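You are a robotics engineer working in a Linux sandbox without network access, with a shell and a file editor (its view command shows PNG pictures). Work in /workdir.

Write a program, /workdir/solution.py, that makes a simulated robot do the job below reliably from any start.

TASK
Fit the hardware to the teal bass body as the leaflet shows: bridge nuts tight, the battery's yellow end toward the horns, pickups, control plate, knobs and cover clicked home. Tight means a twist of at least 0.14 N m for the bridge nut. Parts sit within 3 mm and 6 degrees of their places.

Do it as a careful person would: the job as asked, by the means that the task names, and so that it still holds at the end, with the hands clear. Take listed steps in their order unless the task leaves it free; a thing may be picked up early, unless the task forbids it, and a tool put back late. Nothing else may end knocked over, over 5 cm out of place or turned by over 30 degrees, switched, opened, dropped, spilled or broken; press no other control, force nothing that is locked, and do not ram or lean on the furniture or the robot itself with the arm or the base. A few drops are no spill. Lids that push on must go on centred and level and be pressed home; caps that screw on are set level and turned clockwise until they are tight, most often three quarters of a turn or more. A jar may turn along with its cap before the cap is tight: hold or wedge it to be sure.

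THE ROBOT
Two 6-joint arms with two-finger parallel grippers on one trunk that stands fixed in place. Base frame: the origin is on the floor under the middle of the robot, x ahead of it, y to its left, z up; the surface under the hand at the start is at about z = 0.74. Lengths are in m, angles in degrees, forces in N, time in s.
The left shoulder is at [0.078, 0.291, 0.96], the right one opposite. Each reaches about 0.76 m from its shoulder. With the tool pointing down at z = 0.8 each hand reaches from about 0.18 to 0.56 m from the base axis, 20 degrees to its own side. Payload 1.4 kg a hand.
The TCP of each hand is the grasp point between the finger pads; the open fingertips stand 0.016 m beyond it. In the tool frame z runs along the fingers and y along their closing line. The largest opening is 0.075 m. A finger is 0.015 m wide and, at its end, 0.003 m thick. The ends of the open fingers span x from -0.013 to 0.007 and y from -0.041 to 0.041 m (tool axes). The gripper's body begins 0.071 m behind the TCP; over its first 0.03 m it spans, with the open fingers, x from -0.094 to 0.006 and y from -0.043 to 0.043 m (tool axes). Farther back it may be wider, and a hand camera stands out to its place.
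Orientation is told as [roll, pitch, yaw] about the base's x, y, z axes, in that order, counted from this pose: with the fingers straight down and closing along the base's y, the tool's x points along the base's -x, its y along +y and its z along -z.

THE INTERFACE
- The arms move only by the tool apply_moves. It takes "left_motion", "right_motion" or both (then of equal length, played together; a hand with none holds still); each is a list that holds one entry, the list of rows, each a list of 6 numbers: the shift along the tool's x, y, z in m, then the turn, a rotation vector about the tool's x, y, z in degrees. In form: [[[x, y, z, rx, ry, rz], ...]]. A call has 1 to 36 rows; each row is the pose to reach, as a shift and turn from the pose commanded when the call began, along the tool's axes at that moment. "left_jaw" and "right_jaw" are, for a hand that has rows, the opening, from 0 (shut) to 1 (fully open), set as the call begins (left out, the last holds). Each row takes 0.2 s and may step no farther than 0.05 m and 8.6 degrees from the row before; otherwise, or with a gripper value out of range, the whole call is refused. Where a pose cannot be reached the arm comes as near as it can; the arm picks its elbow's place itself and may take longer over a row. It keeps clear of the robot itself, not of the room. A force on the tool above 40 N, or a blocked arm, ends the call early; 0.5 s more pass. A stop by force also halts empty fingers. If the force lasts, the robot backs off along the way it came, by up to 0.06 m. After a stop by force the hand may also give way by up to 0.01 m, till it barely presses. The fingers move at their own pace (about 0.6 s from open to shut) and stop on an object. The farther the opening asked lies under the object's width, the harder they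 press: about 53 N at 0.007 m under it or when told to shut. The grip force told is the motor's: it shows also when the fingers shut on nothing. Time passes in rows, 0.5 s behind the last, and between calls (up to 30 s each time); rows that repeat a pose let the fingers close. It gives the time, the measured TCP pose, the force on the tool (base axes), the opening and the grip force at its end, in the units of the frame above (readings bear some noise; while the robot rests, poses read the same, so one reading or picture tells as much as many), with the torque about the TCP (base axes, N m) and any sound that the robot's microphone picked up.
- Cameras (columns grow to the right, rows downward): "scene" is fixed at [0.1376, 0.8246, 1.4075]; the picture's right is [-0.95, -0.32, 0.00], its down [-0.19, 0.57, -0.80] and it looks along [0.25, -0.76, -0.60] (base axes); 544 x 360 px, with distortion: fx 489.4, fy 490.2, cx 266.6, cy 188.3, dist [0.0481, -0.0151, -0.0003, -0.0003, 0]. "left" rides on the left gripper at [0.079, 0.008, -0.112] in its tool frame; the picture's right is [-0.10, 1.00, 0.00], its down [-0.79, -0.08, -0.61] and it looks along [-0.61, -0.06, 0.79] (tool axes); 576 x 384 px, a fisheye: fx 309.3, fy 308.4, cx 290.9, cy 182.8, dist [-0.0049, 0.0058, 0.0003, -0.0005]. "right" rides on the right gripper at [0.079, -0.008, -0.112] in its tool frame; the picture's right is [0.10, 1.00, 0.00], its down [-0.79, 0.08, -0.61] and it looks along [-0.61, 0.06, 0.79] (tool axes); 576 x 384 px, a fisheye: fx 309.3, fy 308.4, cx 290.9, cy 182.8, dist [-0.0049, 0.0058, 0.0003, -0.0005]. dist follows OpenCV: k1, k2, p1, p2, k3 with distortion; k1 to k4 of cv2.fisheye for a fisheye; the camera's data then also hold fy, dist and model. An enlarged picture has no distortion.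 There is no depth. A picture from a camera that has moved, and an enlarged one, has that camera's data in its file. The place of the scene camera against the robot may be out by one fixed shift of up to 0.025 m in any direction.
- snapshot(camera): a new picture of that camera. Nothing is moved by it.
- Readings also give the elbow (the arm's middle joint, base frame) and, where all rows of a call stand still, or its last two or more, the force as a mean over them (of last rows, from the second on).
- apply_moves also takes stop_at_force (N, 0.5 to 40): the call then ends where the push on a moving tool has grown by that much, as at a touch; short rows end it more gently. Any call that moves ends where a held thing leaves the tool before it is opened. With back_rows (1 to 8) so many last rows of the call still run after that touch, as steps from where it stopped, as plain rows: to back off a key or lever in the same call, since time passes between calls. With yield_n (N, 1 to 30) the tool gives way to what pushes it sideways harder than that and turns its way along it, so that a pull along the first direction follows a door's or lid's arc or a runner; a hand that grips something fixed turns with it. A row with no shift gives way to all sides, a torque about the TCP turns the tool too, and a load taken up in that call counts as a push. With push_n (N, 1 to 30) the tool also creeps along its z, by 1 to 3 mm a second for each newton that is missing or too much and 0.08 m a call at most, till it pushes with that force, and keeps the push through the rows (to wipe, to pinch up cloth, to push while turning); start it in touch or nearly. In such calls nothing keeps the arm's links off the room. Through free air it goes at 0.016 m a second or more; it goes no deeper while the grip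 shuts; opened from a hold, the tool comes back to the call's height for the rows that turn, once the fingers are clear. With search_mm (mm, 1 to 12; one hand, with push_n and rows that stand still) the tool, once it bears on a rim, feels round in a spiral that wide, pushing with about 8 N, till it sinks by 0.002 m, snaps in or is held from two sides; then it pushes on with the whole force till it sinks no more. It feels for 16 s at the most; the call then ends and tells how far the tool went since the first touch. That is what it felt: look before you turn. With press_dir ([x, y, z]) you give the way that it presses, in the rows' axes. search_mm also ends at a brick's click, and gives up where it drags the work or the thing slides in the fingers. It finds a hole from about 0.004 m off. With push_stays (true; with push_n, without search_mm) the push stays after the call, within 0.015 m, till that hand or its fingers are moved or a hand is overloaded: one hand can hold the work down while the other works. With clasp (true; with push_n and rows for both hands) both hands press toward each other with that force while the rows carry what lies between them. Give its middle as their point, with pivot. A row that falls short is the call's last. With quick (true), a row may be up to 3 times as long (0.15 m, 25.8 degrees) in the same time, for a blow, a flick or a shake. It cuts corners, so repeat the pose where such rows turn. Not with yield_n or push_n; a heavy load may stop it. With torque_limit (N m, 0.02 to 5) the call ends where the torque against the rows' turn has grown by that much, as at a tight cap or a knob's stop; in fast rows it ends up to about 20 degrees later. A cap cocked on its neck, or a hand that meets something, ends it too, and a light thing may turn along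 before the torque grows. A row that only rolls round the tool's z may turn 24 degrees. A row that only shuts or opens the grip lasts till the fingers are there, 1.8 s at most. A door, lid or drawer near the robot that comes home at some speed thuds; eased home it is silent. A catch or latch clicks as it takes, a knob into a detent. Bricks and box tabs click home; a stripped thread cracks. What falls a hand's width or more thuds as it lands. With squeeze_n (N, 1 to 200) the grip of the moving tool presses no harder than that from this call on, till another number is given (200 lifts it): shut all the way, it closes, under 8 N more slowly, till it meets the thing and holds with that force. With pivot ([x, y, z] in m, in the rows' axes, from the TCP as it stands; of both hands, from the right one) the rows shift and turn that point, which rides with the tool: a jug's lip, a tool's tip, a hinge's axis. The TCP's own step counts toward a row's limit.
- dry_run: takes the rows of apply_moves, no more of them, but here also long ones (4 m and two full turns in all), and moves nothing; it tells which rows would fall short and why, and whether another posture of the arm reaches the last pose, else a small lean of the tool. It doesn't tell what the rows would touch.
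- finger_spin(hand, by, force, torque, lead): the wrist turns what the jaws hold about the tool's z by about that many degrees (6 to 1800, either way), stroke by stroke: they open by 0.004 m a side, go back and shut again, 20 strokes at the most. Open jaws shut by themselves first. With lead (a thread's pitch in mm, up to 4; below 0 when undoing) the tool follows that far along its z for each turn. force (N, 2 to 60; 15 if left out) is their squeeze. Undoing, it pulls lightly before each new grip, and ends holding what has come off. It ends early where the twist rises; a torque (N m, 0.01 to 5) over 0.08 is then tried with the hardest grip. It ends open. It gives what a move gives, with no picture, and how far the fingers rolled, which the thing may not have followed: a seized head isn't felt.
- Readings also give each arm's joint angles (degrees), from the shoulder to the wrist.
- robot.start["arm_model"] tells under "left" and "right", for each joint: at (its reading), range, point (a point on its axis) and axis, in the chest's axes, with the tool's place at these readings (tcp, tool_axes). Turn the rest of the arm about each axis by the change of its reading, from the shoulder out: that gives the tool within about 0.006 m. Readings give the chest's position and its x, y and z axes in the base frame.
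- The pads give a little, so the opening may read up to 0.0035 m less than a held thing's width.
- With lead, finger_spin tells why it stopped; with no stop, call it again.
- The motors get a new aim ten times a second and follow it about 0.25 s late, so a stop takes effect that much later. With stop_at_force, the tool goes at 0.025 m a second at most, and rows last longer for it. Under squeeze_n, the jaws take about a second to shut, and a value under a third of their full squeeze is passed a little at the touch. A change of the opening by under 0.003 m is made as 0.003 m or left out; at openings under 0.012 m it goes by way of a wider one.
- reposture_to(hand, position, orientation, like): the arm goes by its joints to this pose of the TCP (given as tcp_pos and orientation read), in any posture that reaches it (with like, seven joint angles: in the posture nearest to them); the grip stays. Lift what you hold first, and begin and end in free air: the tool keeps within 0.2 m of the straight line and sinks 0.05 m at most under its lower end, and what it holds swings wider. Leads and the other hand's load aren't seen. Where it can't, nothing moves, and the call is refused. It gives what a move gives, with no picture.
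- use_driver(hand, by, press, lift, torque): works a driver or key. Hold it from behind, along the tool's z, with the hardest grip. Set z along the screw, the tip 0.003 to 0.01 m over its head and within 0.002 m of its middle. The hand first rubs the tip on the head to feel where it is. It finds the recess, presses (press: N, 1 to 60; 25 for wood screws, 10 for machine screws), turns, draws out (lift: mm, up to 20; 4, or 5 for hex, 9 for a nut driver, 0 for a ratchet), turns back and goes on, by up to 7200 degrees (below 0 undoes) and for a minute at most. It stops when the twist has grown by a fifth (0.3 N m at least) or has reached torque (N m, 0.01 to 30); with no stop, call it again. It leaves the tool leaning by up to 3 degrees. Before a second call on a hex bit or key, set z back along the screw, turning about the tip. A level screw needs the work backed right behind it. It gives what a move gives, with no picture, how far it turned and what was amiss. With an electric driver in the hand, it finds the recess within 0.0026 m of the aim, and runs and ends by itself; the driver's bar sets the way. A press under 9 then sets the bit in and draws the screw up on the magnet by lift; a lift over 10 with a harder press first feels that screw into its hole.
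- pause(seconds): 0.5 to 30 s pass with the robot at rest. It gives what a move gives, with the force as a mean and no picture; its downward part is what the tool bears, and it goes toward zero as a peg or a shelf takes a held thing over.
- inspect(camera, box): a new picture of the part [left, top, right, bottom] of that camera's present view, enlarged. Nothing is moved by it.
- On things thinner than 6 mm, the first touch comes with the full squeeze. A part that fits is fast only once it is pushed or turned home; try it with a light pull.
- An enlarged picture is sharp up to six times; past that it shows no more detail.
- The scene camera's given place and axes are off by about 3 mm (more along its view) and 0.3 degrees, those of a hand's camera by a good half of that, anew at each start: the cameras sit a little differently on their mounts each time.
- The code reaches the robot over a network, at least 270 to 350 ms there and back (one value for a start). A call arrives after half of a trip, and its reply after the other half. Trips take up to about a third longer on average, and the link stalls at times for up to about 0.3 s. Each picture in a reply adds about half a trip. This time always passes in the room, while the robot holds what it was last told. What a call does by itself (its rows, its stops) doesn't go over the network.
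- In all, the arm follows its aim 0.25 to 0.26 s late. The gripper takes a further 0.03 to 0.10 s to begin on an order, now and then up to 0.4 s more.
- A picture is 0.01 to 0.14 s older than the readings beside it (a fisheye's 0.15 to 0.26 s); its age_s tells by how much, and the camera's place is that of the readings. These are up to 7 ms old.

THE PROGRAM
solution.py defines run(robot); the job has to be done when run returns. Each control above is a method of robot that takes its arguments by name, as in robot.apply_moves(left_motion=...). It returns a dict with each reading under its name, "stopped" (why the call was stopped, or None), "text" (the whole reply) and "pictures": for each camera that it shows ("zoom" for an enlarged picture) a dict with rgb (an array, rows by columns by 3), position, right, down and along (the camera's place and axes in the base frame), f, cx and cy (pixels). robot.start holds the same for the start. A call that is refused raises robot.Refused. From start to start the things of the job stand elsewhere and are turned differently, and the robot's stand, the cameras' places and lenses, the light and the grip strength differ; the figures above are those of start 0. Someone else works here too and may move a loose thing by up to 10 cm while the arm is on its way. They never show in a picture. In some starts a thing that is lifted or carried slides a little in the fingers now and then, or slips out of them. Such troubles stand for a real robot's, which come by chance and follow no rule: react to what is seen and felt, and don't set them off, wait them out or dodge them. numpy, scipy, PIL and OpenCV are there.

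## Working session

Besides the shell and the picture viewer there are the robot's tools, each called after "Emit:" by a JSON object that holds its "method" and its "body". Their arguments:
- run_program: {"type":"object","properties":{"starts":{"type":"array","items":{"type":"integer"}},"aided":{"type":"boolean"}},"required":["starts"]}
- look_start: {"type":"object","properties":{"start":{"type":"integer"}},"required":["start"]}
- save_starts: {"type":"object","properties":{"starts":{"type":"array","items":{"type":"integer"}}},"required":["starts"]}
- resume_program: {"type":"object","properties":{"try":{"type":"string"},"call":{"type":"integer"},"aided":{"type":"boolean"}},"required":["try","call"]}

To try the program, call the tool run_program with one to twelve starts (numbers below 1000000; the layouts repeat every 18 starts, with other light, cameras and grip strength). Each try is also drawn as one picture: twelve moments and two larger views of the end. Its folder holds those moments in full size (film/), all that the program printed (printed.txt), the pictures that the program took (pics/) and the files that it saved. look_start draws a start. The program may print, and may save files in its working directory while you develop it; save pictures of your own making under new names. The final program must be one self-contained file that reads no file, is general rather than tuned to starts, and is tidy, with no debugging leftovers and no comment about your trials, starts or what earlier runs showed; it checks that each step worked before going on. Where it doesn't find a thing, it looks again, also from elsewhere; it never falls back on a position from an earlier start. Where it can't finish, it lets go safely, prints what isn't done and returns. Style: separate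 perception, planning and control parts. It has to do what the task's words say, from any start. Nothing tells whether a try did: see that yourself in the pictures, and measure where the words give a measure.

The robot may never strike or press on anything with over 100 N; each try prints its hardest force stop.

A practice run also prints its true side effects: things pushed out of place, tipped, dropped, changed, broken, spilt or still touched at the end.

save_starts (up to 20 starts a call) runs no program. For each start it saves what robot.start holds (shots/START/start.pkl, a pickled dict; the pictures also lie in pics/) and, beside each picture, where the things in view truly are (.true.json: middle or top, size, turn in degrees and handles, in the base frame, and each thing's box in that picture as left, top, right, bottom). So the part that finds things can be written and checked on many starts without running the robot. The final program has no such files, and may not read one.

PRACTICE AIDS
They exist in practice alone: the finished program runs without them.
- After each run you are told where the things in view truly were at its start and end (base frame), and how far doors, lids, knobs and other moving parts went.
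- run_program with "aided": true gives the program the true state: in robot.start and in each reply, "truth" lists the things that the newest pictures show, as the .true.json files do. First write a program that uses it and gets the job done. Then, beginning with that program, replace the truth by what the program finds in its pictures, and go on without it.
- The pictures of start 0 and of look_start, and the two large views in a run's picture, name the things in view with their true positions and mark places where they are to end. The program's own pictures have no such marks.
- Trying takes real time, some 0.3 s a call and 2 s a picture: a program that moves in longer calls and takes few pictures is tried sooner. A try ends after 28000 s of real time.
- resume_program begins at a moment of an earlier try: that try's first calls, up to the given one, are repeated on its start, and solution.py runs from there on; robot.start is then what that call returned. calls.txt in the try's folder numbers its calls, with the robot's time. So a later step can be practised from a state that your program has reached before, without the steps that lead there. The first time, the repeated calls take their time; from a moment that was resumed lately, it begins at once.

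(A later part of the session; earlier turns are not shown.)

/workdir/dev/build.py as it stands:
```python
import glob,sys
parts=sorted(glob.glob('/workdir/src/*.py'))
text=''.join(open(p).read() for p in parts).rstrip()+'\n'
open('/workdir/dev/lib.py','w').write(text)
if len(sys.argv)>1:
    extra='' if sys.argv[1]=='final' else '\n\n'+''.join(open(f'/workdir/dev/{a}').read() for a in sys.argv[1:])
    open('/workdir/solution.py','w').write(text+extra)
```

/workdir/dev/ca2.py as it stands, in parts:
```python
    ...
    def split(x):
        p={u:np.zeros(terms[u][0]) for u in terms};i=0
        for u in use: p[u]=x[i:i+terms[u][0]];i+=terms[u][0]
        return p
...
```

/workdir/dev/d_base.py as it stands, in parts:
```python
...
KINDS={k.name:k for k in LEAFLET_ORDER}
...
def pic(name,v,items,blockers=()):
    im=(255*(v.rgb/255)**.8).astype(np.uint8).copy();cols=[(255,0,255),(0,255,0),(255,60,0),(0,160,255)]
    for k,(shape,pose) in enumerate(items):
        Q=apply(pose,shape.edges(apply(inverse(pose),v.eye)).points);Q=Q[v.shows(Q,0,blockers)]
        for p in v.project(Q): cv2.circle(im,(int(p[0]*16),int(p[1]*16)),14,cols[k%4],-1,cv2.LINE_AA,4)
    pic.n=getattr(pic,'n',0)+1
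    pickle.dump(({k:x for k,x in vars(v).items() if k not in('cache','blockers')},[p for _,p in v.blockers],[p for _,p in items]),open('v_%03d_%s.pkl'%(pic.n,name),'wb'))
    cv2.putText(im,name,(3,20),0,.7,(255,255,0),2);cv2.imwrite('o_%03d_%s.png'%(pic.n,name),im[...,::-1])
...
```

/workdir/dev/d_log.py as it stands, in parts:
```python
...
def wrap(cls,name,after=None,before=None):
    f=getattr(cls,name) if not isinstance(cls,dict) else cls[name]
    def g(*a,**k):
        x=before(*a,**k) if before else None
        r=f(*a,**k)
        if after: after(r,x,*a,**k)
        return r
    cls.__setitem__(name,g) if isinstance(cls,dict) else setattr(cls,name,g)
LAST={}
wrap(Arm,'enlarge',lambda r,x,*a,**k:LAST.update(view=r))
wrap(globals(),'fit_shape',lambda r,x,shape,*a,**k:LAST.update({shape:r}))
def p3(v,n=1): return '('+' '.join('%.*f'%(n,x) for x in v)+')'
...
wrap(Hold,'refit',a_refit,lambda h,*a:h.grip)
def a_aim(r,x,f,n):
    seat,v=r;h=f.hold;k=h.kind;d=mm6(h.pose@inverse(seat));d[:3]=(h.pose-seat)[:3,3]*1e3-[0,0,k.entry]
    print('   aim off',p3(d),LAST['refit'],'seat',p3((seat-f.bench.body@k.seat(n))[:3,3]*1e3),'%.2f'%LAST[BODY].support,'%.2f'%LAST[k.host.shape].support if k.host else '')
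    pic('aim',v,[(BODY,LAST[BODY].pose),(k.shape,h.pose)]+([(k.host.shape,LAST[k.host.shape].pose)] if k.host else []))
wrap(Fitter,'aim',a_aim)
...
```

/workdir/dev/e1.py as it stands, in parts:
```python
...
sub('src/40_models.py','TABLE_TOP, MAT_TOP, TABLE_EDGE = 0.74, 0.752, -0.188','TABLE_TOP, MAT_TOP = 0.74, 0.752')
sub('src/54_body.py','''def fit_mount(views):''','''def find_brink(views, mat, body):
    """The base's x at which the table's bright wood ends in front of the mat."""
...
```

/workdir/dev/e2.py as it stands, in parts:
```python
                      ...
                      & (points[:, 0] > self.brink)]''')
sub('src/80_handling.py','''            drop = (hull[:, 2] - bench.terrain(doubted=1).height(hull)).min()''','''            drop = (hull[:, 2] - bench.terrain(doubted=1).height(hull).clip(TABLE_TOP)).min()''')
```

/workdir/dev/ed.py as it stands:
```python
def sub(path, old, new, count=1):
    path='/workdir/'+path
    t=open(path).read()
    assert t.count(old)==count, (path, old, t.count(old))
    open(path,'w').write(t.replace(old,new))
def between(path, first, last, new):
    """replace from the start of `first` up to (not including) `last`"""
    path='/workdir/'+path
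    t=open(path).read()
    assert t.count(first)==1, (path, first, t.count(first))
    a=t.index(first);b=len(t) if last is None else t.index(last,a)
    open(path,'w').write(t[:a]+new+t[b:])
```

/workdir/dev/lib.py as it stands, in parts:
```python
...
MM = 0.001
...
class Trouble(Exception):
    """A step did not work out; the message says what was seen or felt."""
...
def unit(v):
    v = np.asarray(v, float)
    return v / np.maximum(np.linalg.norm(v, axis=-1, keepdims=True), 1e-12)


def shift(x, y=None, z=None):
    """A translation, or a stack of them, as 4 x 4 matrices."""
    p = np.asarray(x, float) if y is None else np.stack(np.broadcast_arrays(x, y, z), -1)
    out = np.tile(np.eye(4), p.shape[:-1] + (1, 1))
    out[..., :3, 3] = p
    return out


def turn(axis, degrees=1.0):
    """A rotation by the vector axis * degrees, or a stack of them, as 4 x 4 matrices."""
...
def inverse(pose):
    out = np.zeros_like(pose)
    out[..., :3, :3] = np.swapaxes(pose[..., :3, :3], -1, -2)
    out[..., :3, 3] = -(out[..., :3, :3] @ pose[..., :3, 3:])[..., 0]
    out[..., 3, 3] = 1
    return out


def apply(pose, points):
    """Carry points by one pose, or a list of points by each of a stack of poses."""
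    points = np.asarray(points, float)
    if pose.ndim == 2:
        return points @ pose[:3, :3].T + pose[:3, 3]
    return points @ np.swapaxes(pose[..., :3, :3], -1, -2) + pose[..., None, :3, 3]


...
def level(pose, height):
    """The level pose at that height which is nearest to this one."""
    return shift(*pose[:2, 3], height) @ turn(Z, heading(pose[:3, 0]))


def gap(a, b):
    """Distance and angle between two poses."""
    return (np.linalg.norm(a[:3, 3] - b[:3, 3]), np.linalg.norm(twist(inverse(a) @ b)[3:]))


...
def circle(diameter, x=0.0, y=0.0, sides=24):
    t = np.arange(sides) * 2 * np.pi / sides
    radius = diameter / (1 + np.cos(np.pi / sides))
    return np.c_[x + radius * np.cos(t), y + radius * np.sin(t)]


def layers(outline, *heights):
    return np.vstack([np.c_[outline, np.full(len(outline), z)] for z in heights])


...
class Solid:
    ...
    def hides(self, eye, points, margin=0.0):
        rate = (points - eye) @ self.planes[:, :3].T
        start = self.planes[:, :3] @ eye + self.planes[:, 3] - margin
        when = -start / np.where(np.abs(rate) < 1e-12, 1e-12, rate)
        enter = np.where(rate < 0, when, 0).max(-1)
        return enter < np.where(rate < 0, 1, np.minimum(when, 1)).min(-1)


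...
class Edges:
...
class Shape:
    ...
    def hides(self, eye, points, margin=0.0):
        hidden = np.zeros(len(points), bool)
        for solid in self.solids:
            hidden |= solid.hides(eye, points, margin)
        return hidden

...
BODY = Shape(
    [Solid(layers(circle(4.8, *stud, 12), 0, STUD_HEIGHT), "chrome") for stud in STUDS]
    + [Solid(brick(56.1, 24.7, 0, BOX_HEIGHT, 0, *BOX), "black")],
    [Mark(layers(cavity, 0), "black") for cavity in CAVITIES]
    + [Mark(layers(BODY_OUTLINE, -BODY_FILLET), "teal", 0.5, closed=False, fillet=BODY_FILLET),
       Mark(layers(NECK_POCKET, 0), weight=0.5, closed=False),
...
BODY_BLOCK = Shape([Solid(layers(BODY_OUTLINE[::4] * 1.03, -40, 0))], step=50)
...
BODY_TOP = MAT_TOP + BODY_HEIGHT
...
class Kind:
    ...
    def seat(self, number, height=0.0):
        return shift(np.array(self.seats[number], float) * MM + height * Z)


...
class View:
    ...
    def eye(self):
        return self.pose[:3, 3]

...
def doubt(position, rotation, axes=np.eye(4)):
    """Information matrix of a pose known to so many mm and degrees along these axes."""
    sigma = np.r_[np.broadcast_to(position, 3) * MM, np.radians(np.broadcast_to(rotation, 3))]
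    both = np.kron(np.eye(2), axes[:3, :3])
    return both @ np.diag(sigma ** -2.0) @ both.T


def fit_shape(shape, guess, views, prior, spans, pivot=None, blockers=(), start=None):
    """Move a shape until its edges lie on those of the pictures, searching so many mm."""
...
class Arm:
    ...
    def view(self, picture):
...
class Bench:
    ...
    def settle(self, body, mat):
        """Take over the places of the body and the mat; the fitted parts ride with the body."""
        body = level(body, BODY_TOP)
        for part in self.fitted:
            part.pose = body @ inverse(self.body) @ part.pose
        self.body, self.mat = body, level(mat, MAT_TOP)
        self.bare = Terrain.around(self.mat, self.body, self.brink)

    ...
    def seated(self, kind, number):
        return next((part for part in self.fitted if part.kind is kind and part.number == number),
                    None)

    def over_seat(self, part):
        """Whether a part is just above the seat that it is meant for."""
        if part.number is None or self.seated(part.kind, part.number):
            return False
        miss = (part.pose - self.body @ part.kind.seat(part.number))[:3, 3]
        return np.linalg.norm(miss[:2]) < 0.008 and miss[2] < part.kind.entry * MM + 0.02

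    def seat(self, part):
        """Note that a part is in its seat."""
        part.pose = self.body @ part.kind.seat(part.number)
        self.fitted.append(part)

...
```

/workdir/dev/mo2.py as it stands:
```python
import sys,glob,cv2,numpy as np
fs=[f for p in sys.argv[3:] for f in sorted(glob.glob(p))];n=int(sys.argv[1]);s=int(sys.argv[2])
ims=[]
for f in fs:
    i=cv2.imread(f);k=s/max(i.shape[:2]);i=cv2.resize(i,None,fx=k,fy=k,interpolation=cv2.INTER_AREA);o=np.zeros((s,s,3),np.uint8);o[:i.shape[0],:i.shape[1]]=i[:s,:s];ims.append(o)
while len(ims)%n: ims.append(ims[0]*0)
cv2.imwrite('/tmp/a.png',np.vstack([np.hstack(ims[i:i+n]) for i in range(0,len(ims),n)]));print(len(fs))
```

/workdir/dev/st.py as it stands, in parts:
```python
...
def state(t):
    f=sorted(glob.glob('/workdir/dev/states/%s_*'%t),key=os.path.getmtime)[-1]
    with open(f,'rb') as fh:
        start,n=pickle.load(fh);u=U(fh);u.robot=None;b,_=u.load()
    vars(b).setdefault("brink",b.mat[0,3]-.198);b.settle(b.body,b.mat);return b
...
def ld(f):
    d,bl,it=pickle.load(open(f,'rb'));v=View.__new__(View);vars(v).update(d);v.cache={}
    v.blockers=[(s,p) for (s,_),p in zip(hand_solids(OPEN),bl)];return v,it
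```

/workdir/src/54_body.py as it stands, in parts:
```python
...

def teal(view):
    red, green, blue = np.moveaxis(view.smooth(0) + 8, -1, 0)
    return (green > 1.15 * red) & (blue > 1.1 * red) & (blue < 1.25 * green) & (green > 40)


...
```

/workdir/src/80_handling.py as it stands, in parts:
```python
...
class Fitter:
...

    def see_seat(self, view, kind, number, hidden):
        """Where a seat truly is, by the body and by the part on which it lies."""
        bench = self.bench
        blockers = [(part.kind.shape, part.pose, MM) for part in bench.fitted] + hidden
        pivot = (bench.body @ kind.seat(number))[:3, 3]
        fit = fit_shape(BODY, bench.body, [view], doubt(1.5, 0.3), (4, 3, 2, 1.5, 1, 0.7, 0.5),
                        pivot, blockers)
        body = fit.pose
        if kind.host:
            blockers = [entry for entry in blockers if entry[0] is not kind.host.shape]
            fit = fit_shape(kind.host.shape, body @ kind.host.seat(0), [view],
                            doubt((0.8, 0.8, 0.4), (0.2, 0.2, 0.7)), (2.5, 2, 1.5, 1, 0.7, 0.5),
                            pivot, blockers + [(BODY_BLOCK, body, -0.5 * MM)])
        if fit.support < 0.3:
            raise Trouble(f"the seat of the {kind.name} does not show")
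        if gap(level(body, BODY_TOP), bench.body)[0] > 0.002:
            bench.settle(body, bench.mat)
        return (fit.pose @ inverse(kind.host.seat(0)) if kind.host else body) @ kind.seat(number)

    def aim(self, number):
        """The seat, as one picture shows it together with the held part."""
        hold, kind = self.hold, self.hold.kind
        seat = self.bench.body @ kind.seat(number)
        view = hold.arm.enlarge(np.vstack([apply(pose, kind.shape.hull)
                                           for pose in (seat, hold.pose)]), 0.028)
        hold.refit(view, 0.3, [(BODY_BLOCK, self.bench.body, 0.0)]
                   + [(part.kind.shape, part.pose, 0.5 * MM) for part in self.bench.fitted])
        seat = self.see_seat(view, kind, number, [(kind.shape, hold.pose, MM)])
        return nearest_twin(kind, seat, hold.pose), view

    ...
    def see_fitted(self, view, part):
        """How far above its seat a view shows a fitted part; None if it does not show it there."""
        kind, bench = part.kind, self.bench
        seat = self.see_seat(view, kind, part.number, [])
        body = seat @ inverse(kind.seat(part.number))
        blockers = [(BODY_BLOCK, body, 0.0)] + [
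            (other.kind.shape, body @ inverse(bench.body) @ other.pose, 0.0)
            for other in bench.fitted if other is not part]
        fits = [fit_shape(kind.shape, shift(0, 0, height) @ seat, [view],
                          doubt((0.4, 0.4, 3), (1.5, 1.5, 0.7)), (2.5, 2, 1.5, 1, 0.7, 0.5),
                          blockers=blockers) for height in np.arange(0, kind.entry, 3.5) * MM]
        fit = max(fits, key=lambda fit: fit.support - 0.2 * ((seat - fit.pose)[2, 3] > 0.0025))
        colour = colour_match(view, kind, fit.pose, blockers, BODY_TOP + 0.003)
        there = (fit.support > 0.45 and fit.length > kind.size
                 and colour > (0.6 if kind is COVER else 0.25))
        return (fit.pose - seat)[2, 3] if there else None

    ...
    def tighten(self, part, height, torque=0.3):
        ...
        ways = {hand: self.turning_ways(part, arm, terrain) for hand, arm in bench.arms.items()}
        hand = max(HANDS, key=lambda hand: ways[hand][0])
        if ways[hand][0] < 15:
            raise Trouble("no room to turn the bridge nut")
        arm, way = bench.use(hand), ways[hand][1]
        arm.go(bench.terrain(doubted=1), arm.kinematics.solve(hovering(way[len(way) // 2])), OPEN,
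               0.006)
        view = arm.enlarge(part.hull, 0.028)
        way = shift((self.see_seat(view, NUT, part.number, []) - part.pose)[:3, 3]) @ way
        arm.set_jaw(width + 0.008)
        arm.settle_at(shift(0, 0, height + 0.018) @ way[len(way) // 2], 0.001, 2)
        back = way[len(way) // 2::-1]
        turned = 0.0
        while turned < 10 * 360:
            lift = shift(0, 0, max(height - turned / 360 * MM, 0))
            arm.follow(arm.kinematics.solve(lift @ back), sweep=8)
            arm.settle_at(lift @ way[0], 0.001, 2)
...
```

```bash
cd /workdir/dev; sed -n 60,205p ../src/54_body.py; cat > /tmp/e6.py <<'EOF'
from ed import *
sub('src/54_body.py','''def teal(view):''','''class Assembly:
    """The edges of the body and of the parts placed in it, as seen from about one point."""

    def __init__(self, placed, eye):
        self.step, pieces, placed = BODY.step, [], [(BODY, np.eye(4))] + placed
        for shape, pose in placed:
            edges, axes = shape.edges(apply(inverse(pose), eye)), pose[:3, :3].T
            edges = Edges(apply(pose, edges.points), edges.along @ axes, edges.outward @ axes,
                          edges.weight * shape.step / self.step, edges.contrast)
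            for other, place in placed + [(BODY_BLOCK, np.eye(4))] * (shape is not BODY):
                if place is not pose:
                    back, margin = inverse(place), (1 if shape is BODY else -0.3) * MM
                    edges = edges[~other.hides(apply(back, eye), apply(back, edges.points), margin)]
            pieces.append(vars(edges).values())
        self.shown = Edges(*map(np.concatenate, zip(*pieces)))

    def edges(self, _):
        return self.shown


def fit_assembly(view, body, placed, pivot, blockers):
    """The body with its parts near a point. It is tried from all round, as many edges run alike."""
    whole = Assembly(placed, apply(inverse(body), view.eye))
    starts = shift(np.vstack([np.zeros(3), layers(circle(0.009, sides=6), 0)])) @ body
    return max((fit_shape(whole, body, [view], doubt((2, 2, 1.5), 0.3), (3.5, 2.5, 1.5, 1, 0.7),
                          pivot, blockers, start) for start in starts),
               key=lambda fit: fit.support)


def teal(view):''')
EOF
PYTHONPATH=. python3 /tmp/e6.py; python3 build.py 2>/dev/null || (cd ..; python3 dev/build.py); cat > s4.py <<'EOF'
from st import *
import re,collections,time
R=collections.defaultdict(list);rng=np.random.default_rng(0)
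for f in sys.argv[1:]:
    files=sorted(glob.glob(f+'/v_*_aim.pkl'));i=-1;n=0
    for l in open(f+'/log.txt'):
        if l.startswith('CHECKPOINT'): b=state(l.split()[-1])
        if l.startswith('=='): kind=KINDS[' '.join(l.split()[1:-1])];number=int(l.split()[-1]);n=0
        if l.startswith('   aim off'):
            i+=1;n+=1
            if n>3 and n%5: continue
            v,P=ld(files[i]);body=P[2]@inverse(kind.host.seat(0)) if kind.host else P[0]
            bl=[(kind.shape,P[1],MM)];placed=[(p.kind.shape,p.kind.seat(p.number)) for p in b.fitted]
            pivot=(body@kind.seat(number))[:3,3];t=time.time();out=[]
            for off in (np.zeros(3),5*MM*turn(Z,rng.uniform(0,360))[:3,0]):
                guess=shift(off)@level(body,BODY_TOP)
                fit=fit_assembly(v,guess,placed,pivot,bl);out.append((fit,(fit.pose@kind.seat(number)-body@kind.seat(number))[:3,3]*1e3))
            ray=unit(pivot-v.eye);perp=lambda d:np.linalg.norm(d-ray*(d@ray))
            R[kind.name].append((out[0][0].support,out[0][0].length*1e3,perp(out[0][1]),perp(out[1][1]-out[0][1]),abs(out[0][1]@ray),(time.time()-t)/2))
            if R[kind.name][-1][2]>1.3 or R[kind.name][-1][3]>1: print(files[i][8:],kind.name,['%.2f L%.0f %s'%(x.support,x.length*1e3,d.round(1)) for x,d in out])
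for k,x in R.items():
    x=np.array(x);print(k,len(x),'sup',np.percentile(x[:,0],[0,25,50]).round(2),'L',x[:,1].min().round(),'perp',np.percentile(x[:,2],[50,90]).round(2),'along',np.percentile(x[:,4],[50,90]).round(2),'t %.2f'%x[:,5].mean())
EOF
export OMP_NUM_THREADS=1; (python3 s4.py ../runs/046_start{60,56,57} > /tmp/a.txt 2>&1 &  python3 s4.py ../runs/046_start{73,76,63} >/tmp/b.txt 2>&1; wait); cat /tmp/a.txt /tmp/b.txt
```

```text
    return best[1]


def fit_body(views, guess, position, rotation, blockers=()):
    """Fit the body from a guess that is good to so many mm and degrees."""
    spans = [span for span in (24, 16, 12, 8, 6, 4, 3, 2) if span < 3 * position] + [1.5, 1, 1]
    return fit_shape(BODY, guess, views, doubt(position, rotation), spans, blockers=blockers)


def sight_body(views, guess, position, rotation):
    """The body in these views, from the guess or else by a search; None if it is not there."""
    def trials():
        if guess is not None:
            yield fit_body(views, guess, position, rotation)
        spot = spot_body(views[:1], BODY_TOP)
        if spot is not None:
            for dx, dy in ((0, 0), (1, 1), (-1, -1), (1, -1), (-1, 1)):
                yield fit_body(views, shift(dx * 0.012, dy * 0.012, 0) @ spot, 20, 4)
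    return next((fit for fit in trials() if fit.support > 0.6 and fit.length > 0.35), None)


def guess_mat(body):
    """The mat as it would lie with the body in its middle and the leaflet on the far side."""
    across = body[:3, 1] * np.sign(body[0, 1]) if abs(body[0, 1]) > 0.5 else X
    return shift(body[:3, 3] - BODY_HEIGHT * Z) @ turn(Z, heading(across))


def mat_colour(views, body):
    """The mat's colour in these views, taken all round the body."""
    ring = apply(body, layers(BODY_OUTLINE * 1.2, -BODY_HEIGHT / MM) * MM)
    blockers = [(BODY_BLOCK, body, 0.0)]
    colours = np.vstack([sample(view.rgb, view.project(ring[view.shows(ring, 3, blockers)]))
                         for view in views]).astype(float) + 1
    warmth = colours[:, 0] / colours[:, 2]
    plain = (warmth < np.percentile(warmth, 70)) & (colours[:, 0] > 0.85 * colours[:, 1])
    return np.median(colours[plain], 0) if plain.any() else np.full(3, 128.0)


def wooden(view):
    """How much each pixel has the table's colour, from -1 for the mat's grey to 1."""
    red, green, blue = np.log(np.moveaxis(view.smooth(0), -1, 0) + 4)
    return np.clip((red - blue - 0.2) / 0.15, -1, 1) * (red > 3.8) * (red > green - 0.08)


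def fit_mat(views, body):
    """The level pose at which the mat's rim and the leaflet's sides lie on the pictures."""
    guess, grid, half = guess_mat(body), Grid(0.004), 130
    seen = np.clip(sum(grid.lay_out(view, view.clear() * wooden(view), guess[2, 3])
                       for view in views), -2, 2)
    seen = np.pad(seen, half)
    near = np.linalg.norm(grid.points(0) - guess[:3, 3] * [1, 1, 0], axis=2)
    best = (-np.inf, guess)
    for yaw in heading(guess[:3, 0]) + np.arange(-10, 10.1, 1.0):
        pattern = np.zeros((2 * half + 1,) * 2, np.float32)
        for grown, value in ((40, 1), (0, -1), (-40, 0)):
            outline = rounded(517 + grown, 771 + grown, 0, 103.5) * MM @ turn(Z, yaw)[:2, :2].T
            cells = np.round((outline[:, ::-1] / grid.cell + half) * 16).astype(np.int32)
            cv2.fillPoly(pattern, [cells], value, shift=4)
        score = np.where(near < 0.1, cv2.matchTemplate(seen, pattern, cv2.TM_CCORR), -np.inf)
        if score.max() > best[0]:
            x, y = grid.place(np.unravel_index(score.argmax(), score.shape))
            best = (score.max(), shift(x, y, guess[2, 3]) @ turn(Z, yaw))
    return fit_shape(MAT_LINES, best[1], views, doubt((5, 5, 0.1), (0.02, 0.02, 1)),
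                     (6, 4, 3, 2, 2), blockers=[(BODY_BLOCK, body, 0.0)])


def find_brink(views, mat, body):
    """The base's x at which the table's bright wood ends in front of the mat."""
    xs = apply(mat, MAT.hull)[:, 0].min() - np.arange(0.006, 0.09, MM)
    points = np.stack(np.meshgrid(xs, mat[1, 3] + np.arange(-0.55, 0.55, 0.005), TABLE_TOP,
                                  indexing="ij"), -1)[:, :, 0]
    blockers = [(PLATFORM, np.eye(4), 0.012), (BODY_BLOCK, body, 0.005)]
    drop = 0.0
    for view in views:
        light = np.log(sample(view.smooth(0), view.project(points)) + 4).mean(2)
        shown = view.shows(points.reshape(-1, 3), 3, blockers).reshape(light.shape)
        drop += (np.clip(light[:-6] - light[6:], -0.5, 0.5) * shown[:-6] * shown[6:]).sum(1)
    return xs[3 + np.argmax(drop)]


def fit_mount(views):
    """How a hand's camera truly sits, from views (in the tool's frame) of its own fingers."""
    error = np.eye(4)
    for spans in ((6, 4, 3), (2, 1.5), (1, 0.7), (0.7, 0.5)):
        prior = doubt(2.0, 0.1)
        total, pull = prior.copy(), np.zeros(6)
        for view, opening in views:
            shape = Shape([Solid((solid.corners + [0, side * opening / 2, 0]) / MM, "black")
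                           for side in (1, -1) for solid in FINGER_ENDS[side].solids], step=1.5,
                          creases=0)
            fit = fit_shape(shape, np.eye(4), [view], prior, spans, start=error)
            move = twist(fit.pose) * np.repeat([1, np.pi / 180], 3)
            total += fit.information
            pull += (fit.information + prior) @ move
        error = untwist(np.linalg.solve(total, pull) * np.repeat([1, 180 / np.pi], 3))
    return inverse(error)


WORKING = np.array([28.0, 15, 100, 65, 90, 28])


@dataclass
class Sighting:
    """The body's pose in the tool's frame, how sure that is, and what the joints read then."""
    hand: str
    joints: np.ndarray
    body: np.ndarray
    information: np.ndarray


def calibrate(kinematics, sightings, body):
    """Set both arms' errors so that all sightings agree on one level body.

    Returns the body's pose and each sighting's disagreement, in standard deviations.
    """
    play = np.linalg.inv(doubt(0.4, 0.1))
    whiten = np.array([np.linalg.cholesky(np.linalg.inv(
        4 * np.linalg.inv(s.information + doubt(50, 10)) + play)).T for s in sightings])
    joints, seen = np.array([s.joints for s in sightings]), np.array([s.body for s in sightings])

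    def misses(numbers):
        pose = shift(*numbers[:2] * MM, BODY_TOP) @ turn(Z, numbers[2])
        rows, drift = np.zeros((len(sightings), 6)), []
        for hand, errors in zip(HANDS, numbers[3:].reshape(2, -1)):
            arm, mine = kinematics[hand], [s.hand == hand for s in sightings]
            arm.set_errors(errors * arm.SPREAD)
            q = np.vstack([WORKING, joints[mine]])
            tools = arm.forward(q + arm.error(q))
            drift.append((tools[0] - arm.ideal.forward(WORKING))[:3, 3])
            if any(mine):
                placed = tools[1:] @ seen[mine]
                turned = Rotation.from_matrix(placed[:, :3, :3] @ pose[:3, :3].T).as_rotvec()
                rows[mine] = np.c_[placed[:, :3, 3] - pose[:3, 3], turned]
        return pose, np.einsum("nij,nj->ni", whiten, rows), np.ravel(drift)

    def residuals(numbers):
        _, rows, drift = misses(numbers)
        return np.r_[rows.ravel(), numbers[3:], drift / (5 * MM)]

    first = np.r_[body[:2, 3] / MM, heading(body[:3, 0]),
                  np.concatenate([kinematics[h].errors / Kinematics.SPREAD for h in HANDS])]
    best = least_squares(residuals, first, loss="soft_l1", f_scale=3, ftol=1e-3).x
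    pose, rows, _ = misses(best)
    return pose, np.linalg.norm(rows, axis=1)


046_start60/v_182_aim.pkl battery ['0.71 L415 [-0.2 -5.  -0.6]', '0.70 L414 [-0.2 -5.  -0.6]']
046_start60/v_183_aim.pkl battery ['0.65 L354 [-0.4 -5.9  2.1]', '0.23 L378 [-0.1 -0.2 -0.1]']
046_start60/v_184_aim.pkl battery ['0.66 L345 [-0.5 -5.2 -0.1]', '0.65 L343 [-0.5 -5.2 -0.2]']
046_start60/v_186_aim.pkl battery ['0.67 L317 [-0.5 -5.6  0.6]', '0.66 L323 [-0.5 -5.6  0.7]']
046_start60/v_191_aim.pkl battery ['0.66 L294 [-0.4 -5.2 -0.2]', '0.30 L293 [ 0.  -0.1  0.5]']
046_start60/v_196_aim.pkl battery ['0.65 L315 [-0.5 -4.9 -1.1]', '0.64 L317 [-0.5 -4.8 -1.1]']
046_start60/v_202_aim.pkl battery ['0.70 L595 [-0.2 -6.  -0.3]', '0.70 L593 [-0.2 -6.  -0.3]']
046_start60/v_203_aim.pkl battery ['0.68 L553 [-0.3 -5.6 -0.4]', '0.67 L554 [-0.3 -5.6 -0.4]']
046_start60/v_204_aim.pkl battery ['0.68 L523 [-0.2 -7.3  0.2]', '0.67 L526 [-0.2 -7.3  0.3]']
046_start60/v_206_aim.pkl battery ['0.67 L497 [-0.3 -6.7 -0.3]', '0.24 L502 [ 0.2  2.7 -2.8]']
046_start60/v_211_aim.pkl battery ['0.68 L505 [-0.3 -6.5 -0.3]', '0.68 L505 [-0.3 -6.5 -0.3]']
046_start60/v_216_aim.pkl battery ['0.65 L507 [-0.4 -6.9  0. ]', '0.65 L505 [-0.4 -6.8  0.1]']
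046_start60/v_221_aim.pkl battery ['0.65 L503 [-0.3 -6.6 -0.1]', '0.28 L509 [ 0.2  2.  -2.5]']
046_start60/v_232_aim.pkl battery ['0.68 L530 [ 0.2 -1.9  1.3]', '0.68 L517 [ 0.2 -1.9  1.2]']
046_start56/v_145_aim.pkl control plate ['0.64 L317 [ 1.9 -4.   5.2]', '0.65 L319 [ 1.9 -4.1  5.2]']
wide pickup 9 sup [0.82 0.83 0.84] L 292.0 perp [0.02 0.03] along [0.01 0.06] t 0.19
slim pickup 9 sup [0.78 0.79 0.83] L 298.0 perp [0.09 0.13] along [0.28 0.34] t 0.24
bridge 9 sup [0.77 0.78 0.81] L 390.0 perp [0.35 0.42] along [0.22 0.41] t 0.24
bridge nut 29 sup [0.59 0.61 0.64] L 181.0 perp [0.19 0.36] along [0.63 1.51] t 0.18
saddle 37 sup [0.56 0.63 0.65] L 399.0 perp [0.16 0.33] along [0.32 0.76] t 0.34
control plate 11 sup [0.59 0.63 0.67] L 231.0 perp [0.29 0.63] along [0.29 1.05] t 0.35
knob 27 sup [0.48 0.59 0.62] L 212.0 perp [0.11 0.62] along [0.55 2.18] t 0.36
battery 22 sup [0.62 0.65 0.66] L 192.0 perp [4.65 4.92] along [1.73 4.51] t 0.35
battery cover 12 sup [0.53 0.64 0.67] L 103.0 perp [0.21 0.51] along [0.63 1.  ] t 0.29
046_start76/v_173_aim.pkl battery cover ['0.69 L254 [ 0.1  1.6 -0.5]', '0.70 L252 [ 0.2  1.6 -0.6]']
046_start63/v_111_aim.pkl control plate ['0.65 L518 [-2.  -0.4 -1.7]', '0.65 L518 [-2.  -0.4 -1.7]']
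wide pickup 9 sup [0.82 0.83 0.84] L 276.0 perp [0.   0.01] along [0.   0.02] t 0.19
slim pickup 9 sup [0.78 0.81 0.82] L 284.0 perp [0.1  0.14] along [0.19 0.33] t 0.24
bridge 9 sup [0.76 0.77 0.8 ] L 344.0 perp [0.41 0.79] along [0.31 0.44] t 0.23
bridge nut 20 sup [0.61 0.65 0.67] L 209.0 perp [0.2  0.54] along [0.23 1.79] t 0.22
saddle 37 sup [0.58 0.65 0.68] L 379.0 perp [0.16 0.23] along [0.18 0.44] t 0.37
control plate 9 sup [0.64 0.66 0.69] L 275.0 perp [0.41 1.34] along [0.31 1.16] t 0.41
knob 34 sup [0.55 0.63 0.68] L 201.0 perp [0.13 0.28] along [0.36 0.91] t 0.30
battery 6 sup [0.63 0.65 0.68] L 272.0 perp [0.17 0.19] along [0.35 0.72] t 0.32
battery cover 6 sup [0.62 0.64 0.69] L 125.0 perp [0.16 0.9 ] along [0.52 1.12] t 0.29
```

```bash
cd /workdir/dev; cat > /tmp/e7.py <<'EOF'
from ed import *
between('src/54_body.py','def fit_assembly(','def teal(view):','''def fit_assembly(view, body, placed, pivot, blockers):
    """The body with its parts near a point. It is tried from all round, as many edges run alike."""
    whole, fits = Assembly(placed, apply(inverse(body), view.eye)), []
    for ring in ([(0, 0), *circle(0.009, sides=6)], circle(0.02, sides=12)):
        fits += [fit_shape(whole, body, [view], doubt((2, 2, 1.5), 0.3), (3.5, 2.5, 1.5, 1, 0.7),
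                           pivot, blockers, start) for start in shift(layers(ring, 0)) @ body]
        best = max(fits, key=lambda fit: fit.support)
        if best.support > 0.45:
            break
    return best


''')
between('src/80_handling.py','    def see_seat(','    def aim(','''    def see_seat(self, view, kind, number, hidden=()):
        """Where a seat truly is: by the body with all its parts, then by what it is cut into."""
        bench, pivot = self.bench, (self.bench.body @ kind.seat(number))[:3, 3]
        others = [part for part in bench.fitted if part is not bench.seated(kind, number)]
        placed = [(part.kind.shape, part.kind.seat(part.number)) for part in others]
        hidden = [*hidden, *((part.kind.shape, part.pose, 2 * MM) for part in bench.fitted
                             if part not in others)]
        whole = fit_assembly(view, bench.body, placed, pivot, hidden)
        if whole.support < 0.33:
            raise Trouble(f"the seat of the {kind.name} does not show")
        if whole.support > 0.45 and gap(level(whole.pose, BODY_TOP), bench.body)[0] > 0.002:
            bench.settle(whole.pose, bench.mat)
        bearer, place = (kind.host.shape, kind.host.seat(0)) if kind.host else (BODY, np.eye(4))
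        hidden += [(shape, whole.pose @ pose, MM) for shape, pose in placed if shape is not bearer]
        hidden += [(BODY_BLOCK, whole.pose, -0.5 * MM)] * (bearer is not BODY)
        fit = fit_shape(bearer, whole.pose @ place, [view], doubt((0.7, 0.7, 0.4), (0.2, 0.2, 0.5)),
                        (1.5, 1, 0.7, 0.5), pivot, hidden)
        return (fit.pose @ inverse(place) if fit.support > 0.4 else whole.pose) @ kind.seat(number)

''')
sub('src/80_handling.py','''kind, part.number, [])''','''kind, part.number)''')
sub('src/80_handling.py','''NUT, part.number, [])''','''NUT, part.number)''')
sub('dev/d_log.py',''''%.2f'%LAST[BODY].support,'%.2f'%LAST[k.host.shape].support if k.host else '')''',''''%.2f'%LAST['whole'].support,'%.2f'%LAST[k.host.shape if k.host else BODY].support)''')
sub('dev/d_log.py','''    pic('aim',v,[(BODY,LAST[BODY].pose),''','''    pic('aim',v,[(BODY,LAST['whole' if k.host else BODY].pose),''')
sub('dev/d_log.py','''def a_aim(''','''def a_whole(r,x,view,body,*a):
    LAST['whole']=r;d=(r.pose-body)[:3,3]*1e3
    if np.linalg.norm(d)>3.5 or r.support<.45: print('   body moved',p3(d),'%.2f'%r.support)
wrap(globals(),'fit_assembly',a_whole)
def a_aim(''')
sub('dev/d_log.py','''wrap(globals(),'fit_shape',lambda r,x,shape,*a,**k:LAST.update({shape:r}))''','''wrap(globals(),'fit_shape',lambda r,x,shape,*a,**k:isinstance(shape,Shape) and LAST.update({shape:r}))''')
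EOF
PYTHONPATH=. python3 /tmp/e7.py; cd ..; grep -A3 "DRAG" runs/0*/log.txt | grep "DRAG\|bear\|study\|TROUB" | cut -c1-150; ls runs/046_start60/o_*sight.png | sed -n '14,24p'
```

```text
runs/041_start50/log.txt:  plan DRAG [782|1246] left r7.1 (0.0 80.0 0.0) 30 -150
runs/044_start68/log.txt:  plan DRAG [724|1100] left r6.0 (0.0 30.0 0.0) 30 -150
runs/044_start68/log.txt:  plan DRAG [793|1228] left r7.5 (0.0 30.0 0.0) 30 -135
runs/046_start60/log.txt:  plan DRAG [814|1073] left r5.4 (-110.9 45.9 0.0) 0 149
runs/046_start60/log.txt-   bear 3 (-3.3 -1.3 -8.8) 1.2 deg F (-2 -1 1)
runs/046_start60/log.txt-  TROUBLE [835|1093] the saddle is not where it was
runs/046_start60/log.txt:  plan DRAG [856|1137] left r6.8 (-80.0 0.0 0.0) -7 -135
runs/046_start60/log.txt-   bear 3 (-5.6 -1.4 -6.6) 0.9 deg F (0 -1 0)
runs/046_start60/log.txt-  TROUBLE [877|1156] the saddle is not where it was
runs/046_start60/log.txt:  plan DRAG [900|1202] left r5.7 (-73.9 30.6 0.0) -38 180
runs/046_start60/log.txt-   bear 3 (-15.3 -4.9 -14.0) 3.7 deg F (-1 -0 1)
runs/046_start60/log.txt-  TROUBLE [925|1225] the saddle is not where it was
runs/046_start60/log.txt:  plan DRAG [946|1269] left r4.9 (50.0 0.0 0.0) 7 -60
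runs/046_start60/log.txt-   bear 3 (-6.7 1.2 -8.5) 1.7 deg F (-2 -1 1)
runs/046_start60/log.txt-  TROUBLE [969|1289] the saddle is not where it was
runs/046_start60/log.txt:  plan DRAG [989|1336] left r6.9 (-50.0 0.0 0.0) 8 104
runs/046_start60/log.txt-   bear 3 (-3.7 -3.2 -8.6) 1.4 deg F (0 0 1)
runs/046_start60/log.txt-  TROUBLE [1011|1357] the saddle is not where it was
runs/046_start60/log.txt:  plan DRAG [1031|1406] left r6.5 (-73.9 30.6 0.0) -30 135
runs/046_start60/log.txt-   bear 3 (-5.7 -1.3 -7.9) 1.5 deg F (3 1 2)
runs/046_start60/log.txt-  TROUBLE [1053|1426] the saddle is not where it was
runs/046_start60/log.txt:  plan DRAG [1074|1479] left r7.2 (-73.9 30.6 0.0) 7 -165
runs/046_start60/log.txt-   bear 3 (0.3 -0.1 -8.9) 0.1 deg F (-0 1 2)
runs/046_start60/log.txt-  TROUBLE [1096|1500] the saddle is not where it was
runs/046_start60/o_106_sight.png
runs/046_start60/o_110_sight.png
runs/046_start60/o_114_sight.png
runs/046_start60/o_118_sight.png
runs/046_start60/o_122_sight.png
runs/046_start60/o_126_sight.png
runs/046_start60/o_128_sight.png
runs/046_start60/o_133_sight.png
runs/046_start60/o_146_sight.png
runs/046_start60/o_153_sight.png
runs/046_start60/o_161_sight.png
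```

```bash
cd /workdir; python3 dev/mo2.py 4 390 runs/046_start60/o_09[6-9]_*.png runs/046_start60/o_10[0-2]_*.png runs/046_start60/o_12[5-8]_*.png;  ls runs/046_start60/pics | awk -F_ '$1>800 && $1<836' | grep png | tr '\n' ' '; sed -n '/^def carve/,/^$/p' src/57_spot.py; sed -n '/^def carve/,$p' src/57_spot.py
```

```text
11
802_zoom.png 804_zoom.png 810_zoom.png 816_zoom.png 824_zoom.png 827_zoom.png 828_left.png 831_zoom.png 832_left.png 835_zoom.png def carve(grounds, known, places):
    """How high unknown things stand at these places: the room that no view shows to be empty."""
    levels = TABLE_TOP + np.arange(3, 34, 3) * MM
    points = places[..., None, :] * [1, 1, 0] + levels[:, None] * Z
    taken = empty = False
    for ground in grounds:
        free = ground.without(known, 0.003) & (ground.inland > 0.006)
        filled = cv2.morphologyEx((free & ~ground.bare).astype(np.uint8), cv2.MORPH_OPEN, disc(3))
        filled = cv2.morphologyEx(filled, cv2.MORPH_CLOSE, disc(7)) > 0
        taken = taken | ground.behind(free & filled, points)
        empty = empty | ground.behind(free & ~filled, points)
    return np.where(taken & ~empty, levels, 0).max(-1)
def carve(grounds, known, places):
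    """How high unknown things stand at these places: the room that no view shows to be empty."""
    levels = TABLE_TOP + np.arange(3, 34, 3) * MM
    points = places[..., None, :] * [1, 1, 0] + levels[:, None] * Z
    taken = empty = False
    for ground in grounds:
        free = ground.without(known, 0.003) & (ground.inland > 0.006)
        filled = cv2.morphologyEx((free & ~ground.bare).astype(np.uint8), cv2.MORPH_OPEN, disc(3))
        filled = cv2.morphologyEx(filled, cv2.MORPH_CLOSE, disc(7)) > 0
        taken = taken | ground.behind(free & filled, points)
        empty = empty | ground.behind(free & ~filled, points)
    return np.where(taken & ~empty, levels, 0).max(-1)
```

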